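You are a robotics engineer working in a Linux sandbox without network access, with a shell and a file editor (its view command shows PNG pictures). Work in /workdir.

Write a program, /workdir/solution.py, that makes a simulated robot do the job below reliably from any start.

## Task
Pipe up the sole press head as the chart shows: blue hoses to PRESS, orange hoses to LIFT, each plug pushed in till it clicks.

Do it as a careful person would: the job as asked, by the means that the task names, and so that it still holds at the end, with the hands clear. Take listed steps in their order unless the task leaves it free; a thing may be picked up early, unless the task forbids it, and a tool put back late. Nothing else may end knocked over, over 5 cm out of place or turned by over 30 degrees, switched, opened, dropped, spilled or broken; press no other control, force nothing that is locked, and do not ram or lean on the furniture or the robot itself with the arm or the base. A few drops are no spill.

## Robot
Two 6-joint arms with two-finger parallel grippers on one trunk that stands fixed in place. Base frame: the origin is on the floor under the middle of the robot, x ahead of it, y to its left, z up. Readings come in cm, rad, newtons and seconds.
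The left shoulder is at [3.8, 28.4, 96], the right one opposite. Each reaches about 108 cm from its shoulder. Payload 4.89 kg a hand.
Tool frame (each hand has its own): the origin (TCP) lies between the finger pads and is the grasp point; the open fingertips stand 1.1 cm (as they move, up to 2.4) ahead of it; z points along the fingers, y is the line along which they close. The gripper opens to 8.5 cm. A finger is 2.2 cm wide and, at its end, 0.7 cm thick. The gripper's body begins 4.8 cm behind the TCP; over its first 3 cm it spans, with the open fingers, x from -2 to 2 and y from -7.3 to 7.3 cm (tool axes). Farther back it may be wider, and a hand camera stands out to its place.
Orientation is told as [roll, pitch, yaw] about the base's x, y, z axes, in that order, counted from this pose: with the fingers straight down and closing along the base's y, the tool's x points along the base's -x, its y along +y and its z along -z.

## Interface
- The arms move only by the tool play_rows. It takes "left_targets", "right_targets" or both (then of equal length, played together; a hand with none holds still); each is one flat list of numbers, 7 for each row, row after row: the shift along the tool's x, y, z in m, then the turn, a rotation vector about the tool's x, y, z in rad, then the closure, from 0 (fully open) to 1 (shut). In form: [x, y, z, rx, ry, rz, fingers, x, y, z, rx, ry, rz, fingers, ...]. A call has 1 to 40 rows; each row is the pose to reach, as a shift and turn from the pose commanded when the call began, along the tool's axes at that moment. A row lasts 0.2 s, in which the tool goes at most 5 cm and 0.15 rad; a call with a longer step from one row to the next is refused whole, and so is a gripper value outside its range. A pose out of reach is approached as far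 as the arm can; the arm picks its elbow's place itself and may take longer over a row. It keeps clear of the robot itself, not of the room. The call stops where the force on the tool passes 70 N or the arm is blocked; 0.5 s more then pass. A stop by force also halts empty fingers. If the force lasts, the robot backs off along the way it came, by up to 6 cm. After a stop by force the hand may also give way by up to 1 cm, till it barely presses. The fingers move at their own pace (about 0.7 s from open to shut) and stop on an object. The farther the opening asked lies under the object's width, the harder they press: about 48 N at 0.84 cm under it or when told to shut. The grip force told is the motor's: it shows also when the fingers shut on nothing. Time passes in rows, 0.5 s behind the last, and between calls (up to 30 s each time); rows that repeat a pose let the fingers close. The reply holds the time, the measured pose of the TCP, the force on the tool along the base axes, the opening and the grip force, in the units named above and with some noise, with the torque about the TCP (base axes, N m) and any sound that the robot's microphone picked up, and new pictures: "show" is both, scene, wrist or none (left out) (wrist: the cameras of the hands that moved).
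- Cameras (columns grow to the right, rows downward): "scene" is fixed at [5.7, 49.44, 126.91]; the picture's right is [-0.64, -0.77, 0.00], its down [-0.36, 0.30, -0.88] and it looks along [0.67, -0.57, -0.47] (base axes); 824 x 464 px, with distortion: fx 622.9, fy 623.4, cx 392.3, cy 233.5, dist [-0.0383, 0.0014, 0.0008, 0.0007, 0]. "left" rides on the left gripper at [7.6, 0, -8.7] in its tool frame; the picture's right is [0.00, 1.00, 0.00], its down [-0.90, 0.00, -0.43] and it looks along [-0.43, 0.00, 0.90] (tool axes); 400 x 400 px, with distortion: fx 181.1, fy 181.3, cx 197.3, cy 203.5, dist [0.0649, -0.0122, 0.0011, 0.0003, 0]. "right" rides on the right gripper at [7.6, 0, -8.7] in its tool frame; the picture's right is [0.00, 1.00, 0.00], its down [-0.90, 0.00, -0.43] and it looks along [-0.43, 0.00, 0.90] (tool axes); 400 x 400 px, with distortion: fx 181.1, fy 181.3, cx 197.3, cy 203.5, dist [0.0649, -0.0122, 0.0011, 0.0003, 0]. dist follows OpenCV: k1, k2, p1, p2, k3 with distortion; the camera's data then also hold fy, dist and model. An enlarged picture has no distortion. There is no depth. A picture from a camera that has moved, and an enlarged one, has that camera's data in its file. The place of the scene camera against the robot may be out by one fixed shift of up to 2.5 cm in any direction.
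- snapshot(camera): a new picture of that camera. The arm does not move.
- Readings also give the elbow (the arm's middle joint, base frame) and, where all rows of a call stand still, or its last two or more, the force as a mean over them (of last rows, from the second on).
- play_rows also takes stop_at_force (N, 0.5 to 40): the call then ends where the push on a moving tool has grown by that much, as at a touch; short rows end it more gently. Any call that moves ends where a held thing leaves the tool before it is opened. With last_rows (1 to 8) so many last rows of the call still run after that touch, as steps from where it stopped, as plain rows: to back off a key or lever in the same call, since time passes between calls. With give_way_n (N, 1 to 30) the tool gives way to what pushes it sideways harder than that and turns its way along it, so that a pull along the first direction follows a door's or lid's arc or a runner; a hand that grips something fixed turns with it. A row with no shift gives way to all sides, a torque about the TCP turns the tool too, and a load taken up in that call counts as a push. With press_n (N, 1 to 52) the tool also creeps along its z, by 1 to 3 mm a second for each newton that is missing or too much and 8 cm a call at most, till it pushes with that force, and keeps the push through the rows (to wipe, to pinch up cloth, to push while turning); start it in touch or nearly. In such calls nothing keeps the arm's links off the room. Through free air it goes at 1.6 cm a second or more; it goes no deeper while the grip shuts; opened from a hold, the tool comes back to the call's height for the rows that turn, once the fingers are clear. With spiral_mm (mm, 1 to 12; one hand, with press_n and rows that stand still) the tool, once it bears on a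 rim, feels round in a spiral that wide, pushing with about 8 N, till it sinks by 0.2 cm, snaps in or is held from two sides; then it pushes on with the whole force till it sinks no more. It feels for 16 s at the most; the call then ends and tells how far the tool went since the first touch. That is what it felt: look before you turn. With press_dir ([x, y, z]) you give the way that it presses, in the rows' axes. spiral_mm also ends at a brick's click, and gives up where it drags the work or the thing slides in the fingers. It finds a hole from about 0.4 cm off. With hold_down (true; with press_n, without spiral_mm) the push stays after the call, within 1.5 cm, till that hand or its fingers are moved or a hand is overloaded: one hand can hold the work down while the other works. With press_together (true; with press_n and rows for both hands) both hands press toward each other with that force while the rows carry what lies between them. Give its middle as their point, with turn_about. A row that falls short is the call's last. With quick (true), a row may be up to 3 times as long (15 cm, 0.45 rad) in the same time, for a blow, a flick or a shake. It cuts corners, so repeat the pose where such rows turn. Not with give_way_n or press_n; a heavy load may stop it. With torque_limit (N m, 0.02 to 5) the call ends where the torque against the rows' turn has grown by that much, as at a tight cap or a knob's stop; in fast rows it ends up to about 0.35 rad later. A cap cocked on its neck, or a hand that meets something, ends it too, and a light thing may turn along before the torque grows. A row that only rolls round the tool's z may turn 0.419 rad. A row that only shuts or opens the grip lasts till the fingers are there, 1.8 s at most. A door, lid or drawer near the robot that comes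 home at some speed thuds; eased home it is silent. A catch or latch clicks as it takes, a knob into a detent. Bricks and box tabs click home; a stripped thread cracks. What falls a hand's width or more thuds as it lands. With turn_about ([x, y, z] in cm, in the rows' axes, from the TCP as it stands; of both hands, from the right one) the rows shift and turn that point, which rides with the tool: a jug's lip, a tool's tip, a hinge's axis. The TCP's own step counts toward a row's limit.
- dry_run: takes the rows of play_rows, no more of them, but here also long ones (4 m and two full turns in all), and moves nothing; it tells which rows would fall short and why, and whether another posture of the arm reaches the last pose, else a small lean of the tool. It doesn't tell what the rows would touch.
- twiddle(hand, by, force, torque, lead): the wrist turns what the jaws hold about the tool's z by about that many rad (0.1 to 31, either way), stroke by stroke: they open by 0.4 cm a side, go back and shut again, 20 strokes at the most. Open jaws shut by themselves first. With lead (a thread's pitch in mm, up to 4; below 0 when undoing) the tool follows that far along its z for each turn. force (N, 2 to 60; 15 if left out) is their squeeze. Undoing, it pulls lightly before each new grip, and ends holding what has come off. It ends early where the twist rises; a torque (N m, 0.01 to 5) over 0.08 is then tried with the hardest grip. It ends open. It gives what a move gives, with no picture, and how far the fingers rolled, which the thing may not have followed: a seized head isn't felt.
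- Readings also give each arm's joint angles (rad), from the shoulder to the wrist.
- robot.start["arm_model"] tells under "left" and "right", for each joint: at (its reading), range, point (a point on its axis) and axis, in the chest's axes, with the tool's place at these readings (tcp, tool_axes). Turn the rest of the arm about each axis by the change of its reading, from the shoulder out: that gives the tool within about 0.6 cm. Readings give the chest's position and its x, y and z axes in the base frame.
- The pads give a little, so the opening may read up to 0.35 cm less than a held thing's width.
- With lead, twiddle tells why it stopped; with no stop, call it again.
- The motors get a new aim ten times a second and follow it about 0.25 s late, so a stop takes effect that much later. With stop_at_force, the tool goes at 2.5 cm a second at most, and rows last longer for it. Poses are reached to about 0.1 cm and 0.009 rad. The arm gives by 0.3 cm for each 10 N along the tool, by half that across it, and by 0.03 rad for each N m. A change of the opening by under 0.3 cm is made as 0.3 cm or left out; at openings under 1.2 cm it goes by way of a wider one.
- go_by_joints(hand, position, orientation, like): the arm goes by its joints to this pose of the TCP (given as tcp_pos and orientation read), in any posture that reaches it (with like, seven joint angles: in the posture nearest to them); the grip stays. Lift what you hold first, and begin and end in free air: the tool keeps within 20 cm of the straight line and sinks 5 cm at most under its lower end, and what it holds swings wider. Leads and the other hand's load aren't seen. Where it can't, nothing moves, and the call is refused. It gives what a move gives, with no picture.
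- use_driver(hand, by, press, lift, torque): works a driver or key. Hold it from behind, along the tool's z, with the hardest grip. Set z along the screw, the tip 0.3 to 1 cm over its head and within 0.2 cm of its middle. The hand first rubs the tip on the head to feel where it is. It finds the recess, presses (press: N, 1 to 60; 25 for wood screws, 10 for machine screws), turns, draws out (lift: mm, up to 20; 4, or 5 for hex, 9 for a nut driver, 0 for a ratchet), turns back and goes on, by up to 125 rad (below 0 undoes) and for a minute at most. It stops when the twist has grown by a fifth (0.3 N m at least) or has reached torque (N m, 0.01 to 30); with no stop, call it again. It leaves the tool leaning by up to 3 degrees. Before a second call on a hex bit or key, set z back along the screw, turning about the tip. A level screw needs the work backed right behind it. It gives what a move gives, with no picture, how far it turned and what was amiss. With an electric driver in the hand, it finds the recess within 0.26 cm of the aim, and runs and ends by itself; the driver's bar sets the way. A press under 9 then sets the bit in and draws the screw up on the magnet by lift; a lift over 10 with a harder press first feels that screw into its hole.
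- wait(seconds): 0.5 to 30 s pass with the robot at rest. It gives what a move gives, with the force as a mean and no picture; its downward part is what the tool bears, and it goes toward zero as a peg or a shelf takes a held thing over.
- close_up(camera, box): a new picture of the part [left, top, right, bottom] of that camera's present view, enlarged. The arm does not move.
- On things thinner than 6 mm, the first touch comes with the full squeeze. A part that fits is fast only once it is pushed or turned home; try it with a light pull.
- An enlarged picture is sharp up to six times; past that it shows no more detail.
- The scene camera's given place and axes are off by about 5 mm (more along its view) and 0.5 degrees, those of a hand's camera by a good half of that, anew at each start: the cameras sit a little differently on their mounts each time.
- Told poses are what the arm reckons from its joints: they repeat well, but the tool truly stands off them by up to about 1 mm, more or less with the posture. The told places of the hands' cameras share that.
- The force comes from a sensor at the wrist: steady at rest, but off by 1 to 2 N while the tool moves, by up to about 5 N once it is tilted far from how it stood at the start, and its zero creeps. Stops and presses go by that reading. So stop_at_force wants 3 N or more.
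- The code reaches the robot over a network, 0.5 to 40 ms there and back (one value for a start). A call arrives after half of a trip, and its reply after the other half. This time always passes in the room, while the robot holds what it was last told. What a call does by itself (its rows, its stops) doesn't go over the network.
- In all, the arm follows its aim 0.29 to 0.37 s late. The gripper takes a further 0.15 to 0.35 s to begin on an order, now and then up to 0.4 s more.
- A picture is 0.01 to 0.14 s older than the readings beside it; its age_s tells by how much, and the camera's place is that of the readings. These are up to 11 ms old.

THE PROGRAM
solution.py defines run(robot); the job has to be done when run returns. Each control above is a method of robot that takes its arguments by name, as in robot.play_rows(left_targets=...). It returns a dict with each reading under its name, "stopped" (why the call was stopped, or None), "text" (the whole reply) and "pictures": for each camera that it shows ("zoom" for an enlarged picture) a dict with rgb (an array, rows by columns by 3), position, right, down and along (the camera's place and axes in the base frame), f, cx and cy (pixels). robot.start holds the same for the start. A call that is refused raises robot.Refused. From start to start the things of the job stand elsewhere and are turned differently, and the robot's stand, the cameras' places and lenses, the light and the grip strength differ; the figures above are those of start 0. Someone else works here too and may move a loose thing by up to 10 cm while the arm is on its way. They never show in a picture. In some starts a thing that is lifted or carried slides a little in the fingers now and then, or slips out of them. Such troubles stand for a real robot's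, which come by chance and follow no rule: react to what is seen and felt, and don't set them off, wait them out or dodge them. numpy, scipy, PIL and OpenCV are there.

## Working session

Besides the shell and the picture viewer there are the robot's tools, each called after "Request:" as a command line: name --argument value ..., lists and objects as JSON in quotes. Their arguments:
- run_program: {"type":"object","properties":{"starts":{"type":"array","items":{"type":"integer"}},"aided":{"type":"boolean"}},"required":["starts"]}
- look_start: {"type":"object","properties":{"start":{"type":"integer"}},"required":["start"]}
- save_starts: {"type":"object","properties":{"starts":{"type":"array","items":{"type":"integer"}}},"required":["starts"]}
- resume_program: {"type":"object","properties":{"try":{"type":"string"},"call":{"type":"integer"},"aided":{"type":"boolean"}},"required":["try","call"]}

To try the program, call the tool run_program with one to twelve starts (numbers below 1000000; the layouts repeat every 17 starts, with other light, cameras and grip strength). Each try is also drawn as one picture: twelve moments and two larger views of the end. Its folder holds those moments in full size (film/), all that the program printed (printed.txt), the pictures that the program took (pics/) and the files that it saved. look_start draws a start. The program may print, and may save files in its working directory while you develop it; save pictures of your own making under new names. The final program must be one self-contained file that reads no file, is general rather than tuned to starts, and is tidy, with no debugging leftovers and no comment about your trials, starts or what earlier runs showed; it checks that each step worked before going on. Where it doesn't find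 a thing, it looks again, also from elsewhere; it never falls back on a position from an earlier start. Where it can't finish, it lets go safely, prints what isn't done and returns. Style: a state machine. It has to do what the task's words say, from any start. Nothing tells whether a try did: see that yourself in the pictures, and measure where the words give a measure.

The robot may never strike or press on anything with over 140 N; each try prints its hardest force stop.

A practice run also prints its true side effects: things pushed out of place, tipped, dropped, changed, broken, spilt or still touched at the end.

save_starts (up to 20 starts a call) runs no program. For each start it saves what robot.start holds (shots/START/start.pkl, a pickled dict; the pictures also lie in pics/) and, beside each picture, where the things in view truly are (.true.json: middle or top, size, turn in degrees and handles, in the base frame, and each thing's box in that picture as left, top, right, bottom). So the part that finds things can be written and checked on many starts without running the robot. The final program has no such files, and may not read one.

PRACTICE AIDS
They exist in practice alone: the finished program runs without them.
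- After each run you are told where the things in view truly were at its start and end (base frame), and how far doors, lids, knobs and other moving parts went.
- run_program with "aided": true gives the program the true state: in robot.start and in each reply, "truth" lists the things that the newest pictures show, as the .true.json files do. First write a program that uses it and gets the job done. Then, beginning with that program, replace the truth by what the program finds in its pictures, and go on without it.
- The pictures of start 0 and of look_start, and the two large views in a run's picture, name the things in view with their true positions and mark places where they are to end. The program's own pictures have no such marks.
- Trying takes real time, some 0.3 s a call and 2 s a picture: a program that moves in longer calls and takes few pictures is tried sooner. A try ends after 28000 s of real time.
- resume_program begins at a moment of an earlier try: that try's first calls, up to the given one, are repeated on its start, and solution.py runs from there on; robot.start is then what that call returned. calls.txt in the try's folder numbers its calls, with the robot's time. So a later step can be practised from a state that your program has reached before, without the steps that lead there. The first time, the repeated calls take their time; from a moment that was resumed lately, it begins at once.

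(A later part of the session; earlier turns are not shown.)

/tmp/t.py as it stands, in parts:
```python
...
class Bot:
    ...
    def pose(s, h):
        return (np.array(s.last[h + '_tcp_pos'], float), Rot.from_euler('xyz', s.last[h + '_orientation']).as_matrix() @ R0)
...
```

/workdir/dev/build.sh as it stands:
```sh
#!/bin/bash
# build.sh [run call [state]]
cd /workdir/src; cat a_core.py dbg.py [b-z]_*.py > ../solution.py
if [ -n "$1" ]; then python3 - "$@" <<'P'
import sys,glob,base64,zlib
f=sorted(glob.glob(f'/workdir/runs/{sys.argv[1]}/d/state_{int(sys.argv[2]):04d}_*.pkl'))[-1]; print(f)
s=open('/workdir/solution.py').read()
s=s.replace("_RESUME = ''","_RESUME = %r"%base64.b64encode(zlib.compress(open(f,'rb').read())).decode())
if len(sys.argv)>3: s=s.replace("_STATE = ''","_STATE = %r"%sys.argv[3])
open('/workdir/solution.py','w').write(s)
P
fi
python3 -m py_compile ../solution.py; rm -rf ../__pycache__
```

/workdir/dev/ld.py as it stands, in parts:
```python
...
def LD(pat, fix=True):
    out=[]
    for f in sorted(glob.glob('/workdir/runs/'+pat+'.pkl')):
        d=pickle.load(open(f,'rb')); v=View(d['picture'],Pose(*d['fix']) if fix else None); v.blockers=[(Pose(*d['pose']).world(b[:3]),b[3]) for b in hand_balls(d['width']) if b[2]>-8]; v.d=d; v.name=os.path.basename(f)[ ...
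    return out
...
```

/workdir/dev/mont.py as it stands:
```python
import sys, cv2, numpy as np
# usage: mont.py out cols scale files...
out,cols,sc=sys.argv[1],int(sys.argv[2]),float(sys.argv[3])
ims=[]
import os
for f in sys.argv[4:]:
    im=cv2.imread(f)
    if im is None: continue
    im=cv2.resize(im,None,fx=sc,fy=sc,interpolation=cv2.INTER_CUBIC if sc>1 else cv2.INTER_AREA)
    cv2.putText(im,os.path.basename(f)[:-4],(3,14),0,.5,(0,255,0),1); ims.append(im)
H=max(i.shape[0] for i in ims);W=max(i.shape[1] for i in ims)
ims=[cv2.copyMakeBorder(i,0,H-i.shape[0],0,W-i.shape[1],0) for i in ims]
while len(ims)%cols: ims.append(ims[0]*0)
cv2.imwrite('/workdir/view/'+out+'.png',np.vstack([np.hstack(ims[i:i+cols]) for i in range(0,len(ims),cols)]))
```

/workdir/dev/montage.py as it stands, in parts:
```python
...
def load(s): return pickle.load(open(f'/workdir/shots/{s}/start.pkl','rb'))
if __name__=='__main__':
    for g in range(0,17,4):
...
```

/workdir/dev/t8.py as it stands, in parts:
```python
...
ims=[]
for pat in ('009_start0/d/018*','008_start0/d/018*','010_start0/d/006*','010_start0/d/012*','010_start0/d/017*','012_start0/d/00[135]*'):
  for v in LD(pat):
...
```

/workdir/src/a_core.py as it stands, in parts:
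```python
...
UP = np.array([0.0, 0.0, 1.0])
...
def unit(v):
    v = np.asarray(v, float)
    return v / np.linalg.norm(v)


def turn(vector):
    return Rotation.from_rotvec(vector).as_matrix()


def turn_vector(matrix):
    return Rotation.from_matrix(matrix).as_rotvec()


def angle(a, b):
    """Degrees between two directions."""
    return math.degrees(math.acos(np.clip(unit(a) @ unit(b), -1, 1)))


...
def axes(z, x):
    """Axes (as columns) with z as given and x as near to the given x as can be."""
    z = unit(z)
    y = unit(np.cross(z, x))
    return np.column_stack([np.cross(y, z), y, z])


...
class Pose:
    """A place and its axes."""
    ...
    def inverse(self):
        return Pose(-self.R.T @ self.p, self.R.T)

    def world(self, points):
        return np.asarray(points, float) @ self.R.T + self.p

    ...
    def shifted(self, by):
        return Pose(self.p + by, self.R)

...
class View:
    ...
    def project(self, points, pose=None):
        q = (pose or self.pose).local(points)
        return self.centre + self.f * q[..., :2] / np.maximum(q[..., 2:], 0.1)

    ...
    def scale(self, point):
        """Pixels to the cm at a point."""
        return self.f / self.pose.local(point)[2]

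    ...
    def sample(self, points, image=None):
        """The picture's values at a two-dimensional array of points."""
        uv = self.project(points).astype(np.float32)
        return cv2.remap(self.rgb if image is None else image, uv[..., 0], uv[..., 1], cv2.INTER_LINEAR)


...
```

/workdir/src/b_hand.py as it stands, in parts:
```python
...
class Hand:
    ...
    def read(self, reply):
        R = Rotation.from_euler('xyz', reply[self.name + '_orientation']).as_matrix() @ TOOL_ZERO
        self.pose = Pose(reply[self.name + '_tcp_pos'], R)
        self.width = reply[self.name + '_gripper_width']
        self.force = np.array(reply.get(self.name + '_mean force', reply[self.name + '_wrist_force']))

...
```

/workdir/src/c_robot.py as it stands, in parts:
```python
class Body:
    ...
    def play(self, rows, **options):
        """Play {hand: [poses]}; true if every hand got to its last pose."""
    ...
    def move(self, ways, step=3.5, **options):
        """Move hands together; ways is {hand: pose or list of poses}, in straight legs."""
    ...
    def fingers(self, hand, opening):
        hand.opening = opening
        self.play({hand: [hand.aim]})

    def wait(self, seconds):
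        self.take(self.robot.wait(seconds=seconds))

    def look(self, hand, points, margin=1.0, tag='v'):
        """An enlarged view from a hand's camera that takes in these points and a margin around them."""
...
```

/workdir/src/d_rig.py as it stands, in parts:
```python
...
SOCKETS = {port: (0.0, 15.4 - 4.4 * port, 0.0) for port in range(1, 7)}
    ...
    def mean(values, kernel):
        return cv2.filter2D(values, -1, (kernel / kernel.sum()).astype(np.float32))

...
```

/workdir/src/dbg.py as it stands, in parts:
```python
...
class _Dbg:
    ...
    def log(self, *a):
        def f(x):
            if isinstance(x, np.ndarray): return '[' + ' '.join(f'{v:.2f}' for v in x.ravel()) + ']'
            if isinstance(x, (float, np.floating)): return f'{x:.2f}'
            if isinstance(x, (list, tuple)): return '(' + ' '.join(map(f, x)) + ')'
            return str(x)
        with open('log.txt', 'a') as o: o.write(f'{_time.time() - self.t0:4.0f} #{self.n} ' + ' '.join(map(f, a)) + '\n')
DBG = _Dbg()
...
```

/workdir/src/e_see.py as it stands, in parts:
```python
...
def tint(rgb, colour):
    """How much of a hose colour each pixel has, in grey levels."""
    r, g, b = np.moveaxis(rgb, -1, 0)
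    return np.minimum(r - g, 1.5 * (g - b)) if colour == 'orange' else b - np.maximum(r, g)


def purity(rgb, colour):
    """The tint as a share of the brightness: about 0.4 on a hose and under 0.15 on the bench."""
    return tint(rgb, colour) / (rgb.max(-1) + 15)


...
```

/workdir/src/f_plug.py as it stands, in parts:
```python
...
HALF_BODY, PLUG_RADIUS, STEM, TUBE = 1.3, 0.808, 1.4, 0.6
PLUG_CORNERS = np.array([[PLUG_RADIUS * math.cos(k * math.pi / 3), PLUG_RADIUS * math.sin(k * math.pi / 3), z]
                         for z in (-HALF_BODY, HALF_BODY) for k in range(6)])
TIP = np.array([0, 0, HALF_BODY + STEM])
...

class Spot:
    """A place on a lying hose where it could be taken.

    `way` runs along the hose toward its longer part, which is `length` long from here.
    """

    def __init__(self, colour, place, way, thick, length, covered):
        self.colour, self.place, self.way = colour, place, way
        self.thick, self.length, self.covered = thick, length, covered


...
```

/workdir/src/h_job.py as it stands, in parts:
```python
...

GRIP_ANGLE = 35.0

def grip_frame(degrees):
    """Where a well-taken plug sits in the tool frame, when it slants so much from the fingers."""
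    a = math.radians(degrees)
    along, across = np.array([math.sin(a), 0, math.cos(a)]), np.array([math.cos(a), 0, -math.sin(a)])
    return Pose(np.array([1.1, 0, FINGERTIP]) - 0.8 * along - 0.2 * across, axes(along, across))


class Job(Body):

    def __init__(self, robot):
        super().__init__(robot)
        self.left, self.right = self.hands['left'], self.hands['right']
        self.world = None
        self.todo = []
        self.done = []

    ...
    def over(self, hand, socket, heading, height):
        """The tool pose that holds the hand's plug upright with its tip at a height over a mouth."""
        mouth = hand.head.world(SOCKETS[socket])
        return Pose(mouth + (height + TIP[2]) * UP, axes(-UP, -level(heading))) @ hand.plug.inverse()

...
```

View /workdir/view/m.png

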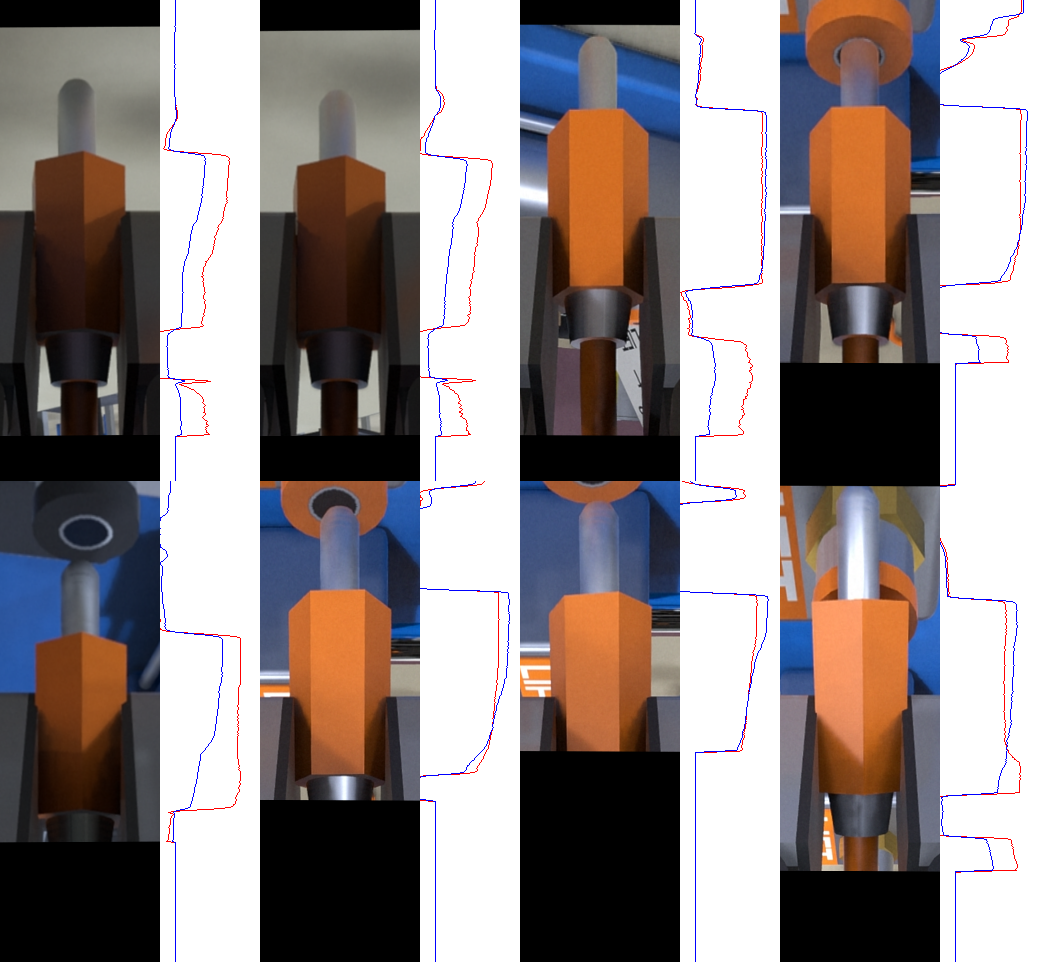

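```bash
cd /workdir; cat >> src/dbg.py <<'E'
def _truth(body, near, within=4):
    r = body.robot.snapshot(camera=near[0].name)
    t = r.get('truth') or []
    t = t.get('things', []) if isinstance(t, dict) else t
    return [{k: v for k, v in x.items() if k not in ('box', 'name')} for x in t if 'plug' in x['name'] and np.linalg.norm(np.array(x['centre']) - near[1]) < within]
DBG.truth = _truth
E
cat > src/i_exp.py <<'E'

def _exp(self):
    hand, socket, heading = self.ends.pop(0)
    mouth = hand.head.world(SOCKETS[socket])
    hand.plug = hand.plug @ Pose([0, 0, 0.65], np.eye(3))
    def tip():
        return (hand.pose @ hand.plug).world(TIP) - mouth
    def say(*a): DBG.log(*a, 't', self.reply['t'], tip(), hand.force, np.array(self.reply[hand.name + '_torque']), hand.width, self.reply.get('heard'), self.reply['stopped'] and self.reply['stopped'][25:70])
    def pic(tag):
        self.look(hand, (hand.pose @ grip_frame(35)).p, 3.3, tag=tag)
        DBG.log('   ', tag, (hand.pose @ hand.plug).world([0, 0, 0.7]), DBG.truth(self, (hand, hand.pose.p)))
    def spiral(f, mm):
        way = [float(v) for v in hand.aim.R.T @ -UP]
        self.play({hand: [hand.aim] * 2}, press_n=f, spiral_mm=mm, press_dir=way)
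    def raw(pose):
        self.play({hand: [pose]}); hand.aim = pose
    def push(steps):
        home = hand.pose.p
        for k in range(steps):
            raw(hand.aim.shifted(-0.5 * UP + 0.7 * (home - hand.pose.p) * [1, 1, 0])); say('push')
            if self.reply.get('heard'): break
    self.move({hand: self.over(hand, socket, heading, 0.5)}, step=2); say('hover'); pic('hover')
    spiral(8, 3); say('spiral'); pic('spiral')
    push(8); pic('pushed')
    for k in range(14):
        raw(hand.aim.shifted(0.5 * UP)); say('pull')
        if tip()[2] > 0.3: break
    pic('pulled')
    self.move({hand: self.over(hand, socket, heading, 0.5)}, step=2); say('hover')
    spiral(8, 3); say('spiral'); pic('spiral')
    self.fingers(hand, 2.2); self.wait(2); say('open'); pic('open')
Job.exp = _exp
E
dev/build.sh 010_start0 67 exp
```

```text
/workdir/runs/010_start0/d/state_0067_insert.pkl
```

Request:
resume_program --try "runs/010_start0" --call 67 --aided true

```text
start 0: the program ran to its end; ended at 136 s after 29 calls; force stops 0; side effects: air orange1 b is still touched; picture: runs/013_start0/film.png
truly, at the start (base frame, cm): blue air hose middle [64.7, 34.2, 74.4]; blue hose plug middle [63.7, 23.6, 74.7], turned -111.0 degrees; blue hose plug middle [68.6, 24.2, 74.7], turned -36.0 degrees; blue air hose middle [73.5, -32.6, 74.4]; blue hose plug middle [75.9, -22.3, 74.7], turned -147.0 degrees; blue hose plug middle [80.4, -24.5, 74.7], turned -70.0 degrees; orange air hose middle [74.2, 33.8, 74.4]; orange hose plug middle [72.7, 23.2, 74.7], turned -39.0 degrees; orange hose plug middle [77.7, 23.7, 74.7], turned -59.0 degrees; blue air hose middle [100.9, 31.3, 74.4]; blue hose plug middle [95.2, 22.3, 74.7], turned -138.0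 degrees; blue hose plug middle [99.9, 20.7, 74.7], turned -63.0 degrees; orange air hose middle [64.3, -31.3, 74.4]; orange hose plug middle [64.2, -20.6, 74.7], turned -60.0 degrees; orange hose plug middle [69.1, -21.8, 74.7], turned -85.0 degrees; orange air hose middle [90.2, -37.3, 74.4]
truly, at the end (base frame, cm): blue air hose middle [64.7, 34.2, 74.4]; blue hose plug middle [63.7, 23.6, 74.7], turned -111.0 degrees; blue hose plug middle [68.6, 24.2, 74.7], turned -36.0 degrees; blue air hose middle [73.5, -32.6, 74.4]; blue hose plug middle [75.9, -22.3, 74.7], turned -147.0 degrees; blue hose plug middle [80.4, -24.5, 74.7], turned -70.0 degrees; orange air hose middle [84.0, -6.1, 96.6]; orange hose plug middle [85.9, -0.2, 83.2], turned 94.0 degrees; orange hose plug middle [74.7, -11.3, 95.1], turned -142.0 degrees; blue air hose middle [100.9, 31.3, 74.4]; blue hose plug middle [95.2, 22.3, 74.7], turned -138.0 degrees; blue hose plug middle [99.9, 20.7, 74.7], turned -63.0 degrees; orange air hose middle [64.3, -31.3, 74.4]; orange hose plug middle [64.2, -20.6, 74.7], turned -60.0 degrees; orange hose plug middle [69.1, -21.8, 74.7], turned -85.0 degrees; orange air hose middle [90.2, -37.3, 74.4]
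```

```bash
cd /workdir; grep -v short runs/013_start0/log.txt | cut -c1-330; cd dev; python3 mont.py m 3 0.8 ../runs/013_start0/d/*.jpg
```

```text
   0 #0 == _exp call 67 t 98.80
   2 #0 hover t 99.80 [-0.01 0.09 0.40] [1.80 -1.40 -1.20] [0.04 0.27 -0.13] 1.61 None None
   3 #1     hover [86.06 0.08 84.21] ({'centre': [86.0, 0.1, 84.1], 'size': [1.4, 1.6, 4.0], 'yaw': 92.0, 'tilt': 2, 'foot_top_z': [82.1, 86.1]})
  21 #1 spiral t 111.30 [-0.04 -0.14 -0.80] [1.44 -0.74 5.65] [-0.06 0.27 -0.14] 1.61 None nd): it sank and bears again, or is held from
  22 #2     spiral [86.06 -0.11 83.01] ({'centre': [86.0, -0.1, 82.9], 'size': [1.4, 1.6, 4.0], 'yaw': 92.0, 'tilt': 3, 'foot_top_z': [80.9, 84.9]})
  23 #2 push t 112.20 [-0.03 -0.13 -0.80] [-0.10 -1.00 7.50] [-0.09 0.38 -0.18] 1.61 None None
  24 #2 push t 113.00 [-0.03 -0.14 -0.90] [-1.80 -0.70 14.40] [-0.15 0.41 -0.14] 1.61 None None
  26 #2 push t 113.90 [-0.04 -0.16 -1.03] [-3.20 -0.20 20.60] [-0.17 0.45 -0.17] 1.61 None None
  27 #2 push t 114.80 [-0.03 -0.16 -1.28] [-6.30 1.40 25.60] [-0.16 0.66 -0.25] 1.61 snap None
  28 #3     pushed [86.07 -0.11 82.53] ({'centre': [86.0, -0.1, 82.4], 'size': [1.4, 1.6, 4.0], 'yaw': 92.0, 'tilt': 2, 'foot_top_z': [80.4, 84.5]})
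  29 #3 pull t 115.70 [-0.02 -0.13 -1.37] [-4.60 1.20 15.70] [-0.22 0.52 -0.23] 1.61 None None
  31 #3 pull t 116.50 [-0.03 -0.12 -1.37] [-2.70 0.80 7.30] [-0.20 0.42 -0.23] 1.61 None None
  32 #3 pull t 117.40 [-0.03 -0.12 -1.37] [-0.90 0.60 -1.10] [-0.15 0.33 -0.21] 1.61 None None
  33 #3 pull t 118.20 [-0.04 -0.10 -1.37] [0.00 0.40 -10.80] [-0.06 0.23 -0.17] 1.61 None None
  34 #3 pull t 119.10 [-0.04 -0.08 -1.37] [3.00 0.80 -25.10] [0.06 0.21 -0.16] 1.61 None None
  35 #3 pull t 119.90 [-0.07 -0.09 -1.12] [3.30 1.30 -29.00] [0.16 0.15 -0.13] 1.61 None None
  37 #3 pull t 120.80 [-0.03 -0.16 0.71] [1.90 -1.20 -1.50] [0.00 0.30 -0.16] 1.61 pop None
  38 #4     pulled [86.07 -0.13 84.52] ({'centre': [86.0, -0.1, 84.5], 'size': [1.4, 1.6, 4.0], 'yaw': 93.0, 'tilt': 4, 'foot_top_z': [82.4, 86.5]})
  39 #4 hover t 121.70 [0.04 0.01 0.48] [1.70 -1.80 -1.40] [0.07 0.24 -0.13] 1.61 None None
  56 #4 spiral t 132.30 [-0.13 -0.32 -0.52] [1.09 -0.90 5.53] [0.02 0.23 -0.10] 1.61 None nd): it sank and bears again, or is held from
  57 #5     spiral [85.89 -0.30 83.29] ({'centre': [85.9, -0.2, 83.2], 'size': [1.4, 1.6, 4.0], 'yaw': 94.0, 'tilt': 6, 'foot_top_z': [81.1, 85.3]})
  60 #5 open t 136.20 [-0.03 -0.40 -0.53] [1.26 -1.07 -1.36] [-0.05 0.20 -0.09] 2.24 None None
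  61 #6     open [85.99 -0.38 83.28] ({'centre': [85.9, -0.2, 83.2], 'size': [1.4, 1.6, 4.0], 'yaw': 94.0, 'tilt': 5, 'foot_top_z': [81.1, 85.3]})
```

View /workdir/view/m.png

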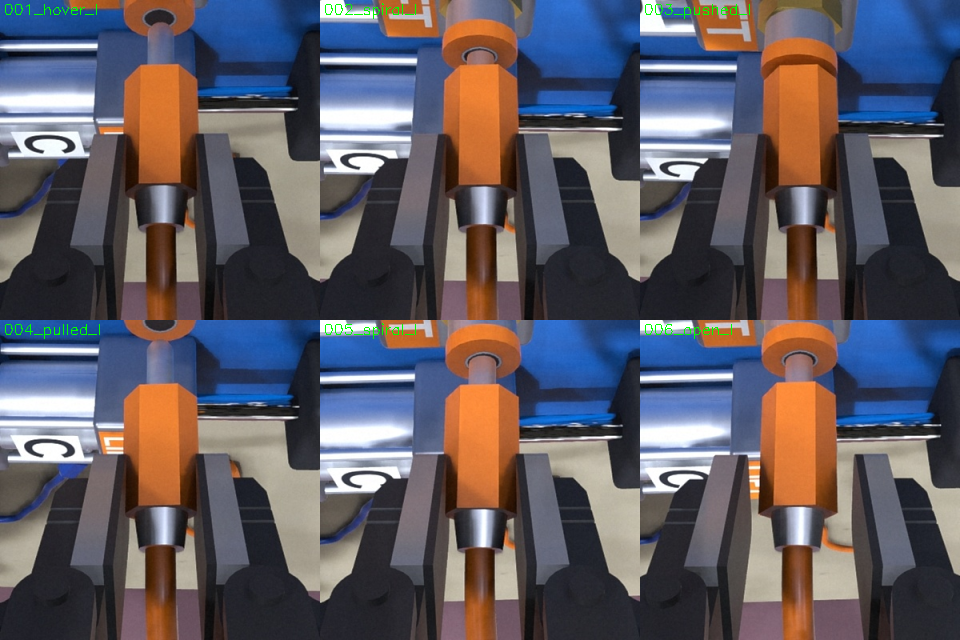

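```bash
cd /workdir/dev; cat > t9.py <<'E'
from ld import *
def edge(values, near, sign, reach=8):
    d = sign * ndimage.gaussian_filter1d(values, 1.5, order=1)
    lo = max(near - reach, 1); k = lo + d[lo:min(near + reach, len(d) - 1)].argmax()
    a, b, c = d[k - 1:k + 2]
    return k + np.clip((a - c) / (2 * (a - 2 * b + c) - 1e-9), -1, 1)
def meas(v, T, w, colour, guess):
    G = T @ guess
    pitch = 0.015
    S, U = np.arange(3.6, -3.6, -pitch), np.arange(-1.4, 1.4, pitch)
    s, u = np.meshgrid(S, U, indexing='ij')
    pts = G.world(np.stack([0 * s + 0.7, u, s], -1))
    rgb = v.sample(pts)
    mid = rgb[:, abs(U) < 0.15].mean(1)
    on = purity(mid, colour) > 0.15
    lab, n = ndimage.label(on)
    runs = [r[0] for r in ndimage.find_objects(lab)]
    body = max(runs, key=lambda r: min(r.stop, 330) - max(r.start, 150))
    front = edge(tint(mid, colour), body.start, 1); rear = edge(tint(mid, colour), body.stop, -1, 12); rear2 = edge(purity(mid, colour), body.stop, -1, 12)
    after = [r for r in runs if r.start > body.stop + 25 and r.stop - r.start > 8]
    tube = edge(tint(mid, colour), after[0].start, 1) if after else np.nan
    rows = slice(int(front) + 28, int(front) + 45)
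    cross = rgb[rows].mean(0)
    t = tint(cross, colour); c = len(U) // 2
    on = purity(cross, colour) > 0.2
    lab, n = ndimage.label(on); r = ndimage.find_objects(lab)[lab[c] - 1][0]
    l, rr = edge(t, r.start, 1, 5), edge(t, r.stop, -1, 5)
    P = lambda i, j=c: v.project(G.world([0.7, U[0] + pitch * j, S[0] - pitch * i]))
    return dict(front=P(front), rear=P(rear), rear2=P(rear2), tube=P(tube) if after else None, left=P(front + 36, l), right=P(front + 36, rr))
def solve(v, T, w, m, guess, use):
    near = 1.131 / np.clip(w, 1.4, 1.616)
    def posed(x): return guess @ Pose([x[0], x[1], x[2]], turn([0, x[3], 0]))
    def res(x):
        Q = T @ posed(x); sc = v.scale(Q.p)
        pr = lambda *p: v.project(Q.world(p))
        r = [(pr(near, 0, 1.3) - m['front'])[1] / 0.01]
        if 'rear' in use: r.append((pr(near, 0, -1.3) - m['rear'])[1] / 0.03)
        if 'rear2' in use: r.append((pr(0.56, 0, -1.3) - m['rear2'])[1] / 0.03)
        if 'tube' in use and m['tube'] is not None: r.append((pr(0.3, 0, -2.05) - m['tube'])[1] / 0.03)
        for k, sg in (('left', -1), ('right', 1)):
            a, b = pr(0, sg * w / 2, 1.3), pr(0, sg * w / 2, 0)
            d = unit(b - a); o = m[k] - a
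            r.append((d[0] * o[1] - d[1] * o[0]) / 0.008)
        return np.r_[np.array(r) / sc, x[0] / 2, x[3] / 1]
    x = least_squares(res, np.zeros(4)).x
    return np.r_[x[:3], np.degrees(x[3])]
if __name__=='__main__':
  for pat in ('009_start0/d/018*','008_start0/d/018*','010_start0/d/006*','010_start0/d/012*','010_start0/d/017*','012_start0/d/00[15]*','013_start0/d/00[1245]*'):
    for v in LD(pat):
        T=Pose(*v.d['pose']); g=grip_frame(35); w=v.d['width']
        m=meas(v,T,w,'orange',g)
        print(pat[:3],v.name,w,[solve(v,T,w,m,g,u) for u in (['rear'],['rear2'],['tube'])], 'tool tilt %.1f'%angle(T.R[:,2],-UP))
E
python3 t9.py
```

```text
009 018_held_r 1.47 [array([-0.11, -0.03,  0.05,  3.45]), array([-0.02, -0.03, -0.01, -1.56]), array([ 0.05, -0.03, -0.04,  3.17])] tool tilt 35.8
008 018_held_r 1.47 [array([-0.07, -0.02, -0.05, -2.45]), array([ 0.02, -0.02, -0.09, -6.98]), array([-0.03, -0.02, -0.06,  3.12])] tool tilt 31.9
010 006_held_l 1.61 [array([-0.1 , -0.04,  0.72,  4.  ]), array([-0.07, -0.04,  0.71,  2.67]), array([ 0.04, -0.04,  0.65, -2.89])] tool tilt 44.6
010 012_hover_l 1.61 [array([-0.07, -0.01,  0.75,  3.4 ]), array([-0.03, -0.01,  0.72,  0.91]), array([ 0.07, -0.01,  0.67, -3.82])] tool tilt 34.9
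010 017_hover_r 1.4 [array([ 0.49,  0.01, -0.29, -5.57]), array([  0.63,   0.01,  -0.35, -11.51]), array([ 0.29,  0.01, -0.17,  4.33])] tool tilt 34.9
012 001_hover_l 1.61 [array([-0.04, -0.01,  0.7 , 10.16]), array([ 0.02, -0.01,  0.66,  6.71]), array([ 0.11, -0.01,  0.6 ,  1.76])] tool tilt 34.9
012 005_pressed_l 1.44 [array([ 0.51,  0.  ,  0.2 , 10.01]), array([0.61, 0.  , 0.12, 4.5 ]), array([  1.01,   0.  ,  -0.08, -12.71])] tool tilt 24.6
013 001_hover_l 1.61 [array([-0.07, -0.02,  0.72,  3.67]), array([-0.03, -0.02,  0.7 ,  1.12]), array([ 0.07, -0.02,  0.65, -3.61])] tool tilt 34.7
013 002_spiral_l 1.61 [array([-0.06,  0.  ,  0.73,  4.82]), array([-0.01,  0.  ,  0.69,  2.05]), array([ 0.1 ,  0.  ,  0.64, -2.97])] tool tilt 35.8
013 004_pulled_l 1.61 [array([-0.09, -0.04,  0.71,  6.8 ]), array([-0.04, -0.04,  0.68,  3.9 ]), array([ 0.06, -0.04,  0.62, -1.1 ])] tool tilt 35.8
013 005_spiral_l 1.61 [array([-0.05,  0.04,  0.73,  8.33]), array([-0.  ,  0.04,  0.7 ,  5.39]), array([0.09, 0.04, 0.64, 0.3 ])] tool tilt 35.6
```

```bash
cd /workdir; python3 - <<'E'
p='src/f_plug.py'; s=open(p).read()
new='''def grip_frame(degrees=35.0):
    """Where a well-taken plug sits in the tool frame: slanted from the fingers toward the camera's side."""
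    a = math.radians(degrees)
    along, across = np.array([math.sin(a), 0, math.cos(a)]), np.array([math.cos(a), 0, -math.sin(a)])
    return Pose(FINGER_CORNER - 0.9 * along - 0.2 * across, axes(along, across))


FINGER_CORNER = np.array([1.1, 0, 2.35])
GRIP = grip_frame()


def coloured_run(rgb, colour, index):
    """The ends, to a part of a step, of the coloured stretch of a row of pixels around an index, or None."""
    runs = ndimage.label(purity(rgb, colour) > 0.15)[0]
    run = np.flatnonzero(runs == runs[index])
    if not runs[index] or run[0] < 10 or run[-1] > len(rgb) - 11:
        return None
    rise = ndimage.gaussian_filter1d(tint(rgb, colour), 1.5, order=1)
    ends = []
    for near, sign in ((run[0], 1), (run[-1], -1)):
        k = near - 6 + (sign * rise[near - 6:near + 7]).argmax()
        weights = np.maximum(sign * rise[k - 3:k + 4], 1e-6)
        ends.append(np.average(np.arange(k - 3, k + 4), weights=weights))
    return ends


def gauge_plug(view, colour, tool, opening):
    """Where a held plug sits in the tool frame, from the length and width that the hand's camera sees, or None."""
    pitch, rows, columns = 0.015, np.arange(-240, 241), np.arange(-90, 91)

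    def strip(row, column):
        return (tool @ GRIP).world(np.stack(np.broadcast_arrays(0.7, pitch * column, -pitch * row), -1))

    rgb = view.sample(strip(rows[:, None], columns))
    middle = rgb[:, abs(columns) < 10].mean(1)
    runs = [coloured_run(middle, colour, index) for index in range(160, 321, 40)]
    runs = [run for run in runs if run and 1.7 < pitch * (run[1] - run[0]) < 3.6]
    if not runs:
        return None
    front, rear = runs[0]
    ends = view.project(strip(rows[0] + np.array([front, rear]), 0))
    sides = [(row, coloured_run(rgb[row - 3:row + 4].mean(0), colour, -columns[0]))
             for row in range(int(front) + 30, int(rear) - 15, 7)]
    sides = np.array([view.project(strip(rows[row], columns[0] + np.array(run))) for row, run in sides if run])
    if len(sides) < 6:
        return None
    roll = math.acos(np.clip(opening / 2 / PLUG_RADIUS, math.cos(math.pi / 6), 1))
    corners = PLUG_CORNERS @ turn([0, 0, math.pi / 2 + roll]).T
    face = PLUG_RADIUS * math.cos(math.pi / 6) / math.cos(roll)

    def posed(x):
        return GRIP @ Pose([x[0], 0, x[1]], turn([0, x[2], 0]))

    def misses(x):
        plug = tool @ posed(x)
        length = view.project(plug.world([[face, 0, HALF_BODY], [face - 0.08, 0, -HALF_BODY]]))[:, 1] - ends[:, 1]
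        a, b = view.project(plug.world(corners)).reshape(2, 6, 2)
        edges = a[:, 0] + (sides[:, :1, 1] - a[:, 1]) * (b - a)[:, 0] / (b - a)[:, 1]
        width = np.ptp(edges, axis=1) - np.ptp(sides[..., 0], axis=1)
        return np.concatenate([length / [0.005, 0.02], width / 0.03]) / view.scale(plug.p)

    fit = least_squares(misses, np.zeros(3), loss='soft_l1')
    return posed(fit.x) if np.median(abs(fit.fun)) < 1 and abs(fit.fun[1]) < 4 else None


class Spot:'''
s=s.replace('class Spot:',new,1)
open(p,'w').write(s)
p='src/h_job.py'; s=open(p).read()
a=s.index('GRIP_ANGLE = 35.0'); b=s.index('class Job(Body)')
s=s[:a]+s[b:]
open(p,'w').write(s)
E
rm src/i_exp.py; cd dev; cat > t9.py <<'E'
from ld import *
G0=Pose(FINGER_CORNER-0.8*GRIP.R[:,2]-0.2*GRIP.R[:,0],GRIP.R)
for pat in ('009_start0/d/018*','008_start0/d/018*','010_start0/d/006*','010_start0/d/012*','010_start0/d/017*','012_start0/d/00[15]*','013_start0/d/00[1245]*'):
    for v in LD(pat):
        T=Pose(*v.d['pose']); w=v.d['width']; t=time.time()
        g=gauge_plug(v,'orange',T,w)
        r=g and G0.inverse()@g
        print(pat[:3],v.name,w,r and (r.p,round(np.degrees(turn_vector(r.R))[1],1),r.world(TIP)-TIP),round(time.time()-t,2))
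E
python3 t9.py
```

```text
009 018_held_r 1.47 None 0.04
008 018_held_r 1.47 None 0.03
010 006_held_l 1.61 (array([-0.21,  0.  ,  0.79]), np.float64(4.6), array([0.01, 0.  , 0.78])) 0.02
010 012_hover_l 1.61 (array([-0.23,  0.  ,  0.84]), np.float64(4.5), array([-0.01,  0.  ,  0.83])) 0.02
010 017_hover_r 1.4 None 0.02
012 001_hover_l 1.61 (array([-0.18,  0.  ,  0.81]), np.float64(14.0), array([0.47, 0.  , 0.73])) 0.02
012 005_pressed_l 1.44 (array([0.22, 0.  , 0.58]), np.float64(29.2), array([1.53, 0.  , 0.24])) 0.02
013 001_hover_l 1.61 (array([-0.23,  0.  ,  0.82]), np.float64(5.1), array([0.01, 0.  , 0.81])) 0.03
013 002_spiral_l 1.61 (array([-0.16,  0.  ,  0.79]), np.float64(5.6), array([0.1 , 0.  , 0.78])) 0.02
013 004_pulled_l 1.61 (array([-0.14,  0.  ,  0.75]), np.float64(6.8), array([0.18, 0.  , 0.73])) 0.02
013 005_spiral_l 1.61 (array([-0.18,  0.  ,  0.82]), np.float64(10.4), array([0.31, 0.  , 0.77])) 0.02
```

```bash
cd /workdir; sed -i 's/for row in range(int(front) + 30, int(rear) - 15, 7)\]/for row in range(int(front) + 32, int(front) + 51, 6)]/; s/if len(sides) < 6:/if len(sides) < 3:/; s/width \/ 0.03\]/width \/ 0.015]/' src/f_plug.py; cd dev; python3 t9.py; cat > t10.py <<'E'
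from ld import *
for pat in ('009_start0/d/018*','010_start0/d/017*','013_start0/d/001*'):
    for v in LD(pat):
        tool=Pose(*v.d['pose']); pitch, rows, columns = 0.015, np.arange(-240, 241), np.arange(-90, 91)
        def strip(row, column): return (tool @ GRIP).world(np.stack(np.broadcast_arrays(0.7, pitch * column, -pitch * row), -1))
        rgb = view=v.sample(strip(rows[:, None], columns))
        run=coloured_run(rgb[:, abs(columns) < 10].mean(1),'orange',200); print(v.name,run)
        print(np.array([np.r_[r,pitch*np.diff(coloured_run(rgb[r-2:r+3].mean(0),'orange',90) or [0,0])] for r in range(int(run[0])+5,int(run[1]),8)]).T)
E
python3 t10.py
```

```text
009 018_held_r 1.47 (array([-0.4 ,  0.  ,  0.23]), np.float64(9.9), array([0.06, 0.  , 0.19])) 0.03
008 018_held_r 1.47 (array([-0.09,  0.  , -0.04]), np.float64(-3.5), array([-0.25,  0.  , -0.05])) 0.01
010 006_held_l 1.61 (array([-0.06,  0.  ,  0.7 ]), np.float64(2.2), array([0.04, 0.  , 0.7 ])) 0.01
010 012_hover_l 1.61 (array([-0.03,  0.  ,  0.72]), np.float64(1.3), array([0.03, 0.  , 0.72])) 0.02
010 017_hover_r 1.4 (array([-0.03,  0.  , -0.02]), np.float64(-0.0), array([-0.03,  0.  , -0.02])) 0.01
012 001_hover_l 1.61 (array([-0.02,  0.  ,  0.69]), np.float64(8.9), array([0.4 , 0.  , 0.66])) 0.02
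012 005_pressed_l 1.44 (array([0.5 , 0.  , 0.21]), np.float64(9.4), array([0.94, 0.  , 0.17])) 0.01
013 001_hover_l 1.61 (array([-0.09,  0.  ,  0.74]), np.float64(2.6), array([0.03, 0.  , 0.74])) 0.02
013 002_spiral_l 1.61 (array([-0.04,  0.  ,  0.72]), np.float64(3.4), array([0.12, 0.  , 0.71])) 0.02
013 004_pulled_l 1.61 (array([0.03, 0.  , 0.64]), np.float64(3.6), array([0.2 , 0.  , 0.63])) 0.02
013 005_spiral_l 1.61 (array([-0.06,  0.  ,  0.74]), np.float64(7.4), array([0.29, 0.  , 0.71])) 0.02
018_held_r [np.float64(145.23407613160887), np.float64(322.20009443605863)]
[[150.   158.   166.   174.   182.   190.   198.   206.   214.   222.   230.   238.   246.   254.   262.   270.   278.   286.   294.   302.   310.   318.  ]
 [  0.72   1.34   1.37   1.37   1.34   1.35   1.37   1.36   1.28   1.21   1.02   1.16   0.96   0.     0.     0.     0.     0.     0.    -0.13   0.     0.  ]]
017_hover_r [np.float64(145.23152985399605), np.float64(321.1308190182929)]
[[150.   158.   166.   174.   182.   190.   198.   206.   214.   222.   230.   238.   246.   254.   262.   270.   278.   286.   294.   302.   310.   318.  ]
 [  0.58   1.35   1.36   1.36   1.36   1.36   1.35   1.36   1.35   1.24   1.05   1.15   1.26   1.28   1.29   1.33   1.36   1.37   1.38   1.21   1.22   1.04]]
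001_hover_l [np.float64(101.07041547588838), np.float64(278.23541117088536)]
[[106.   114.   122.   130.   138.   146.   154.   162.   170.   178.   186.   194.   202.   210.   218.   226.   234.   242.   250.   258.   266.   274.  ]
 [  0.93   1.16   1.38   1.51   1.51   1.5    1.5    1.51   1.51   1.5    1.5    1.51   0.     1.39   1.27   1.26   1.46   1.47   1.47   1.48   1.49   1.42]]
```

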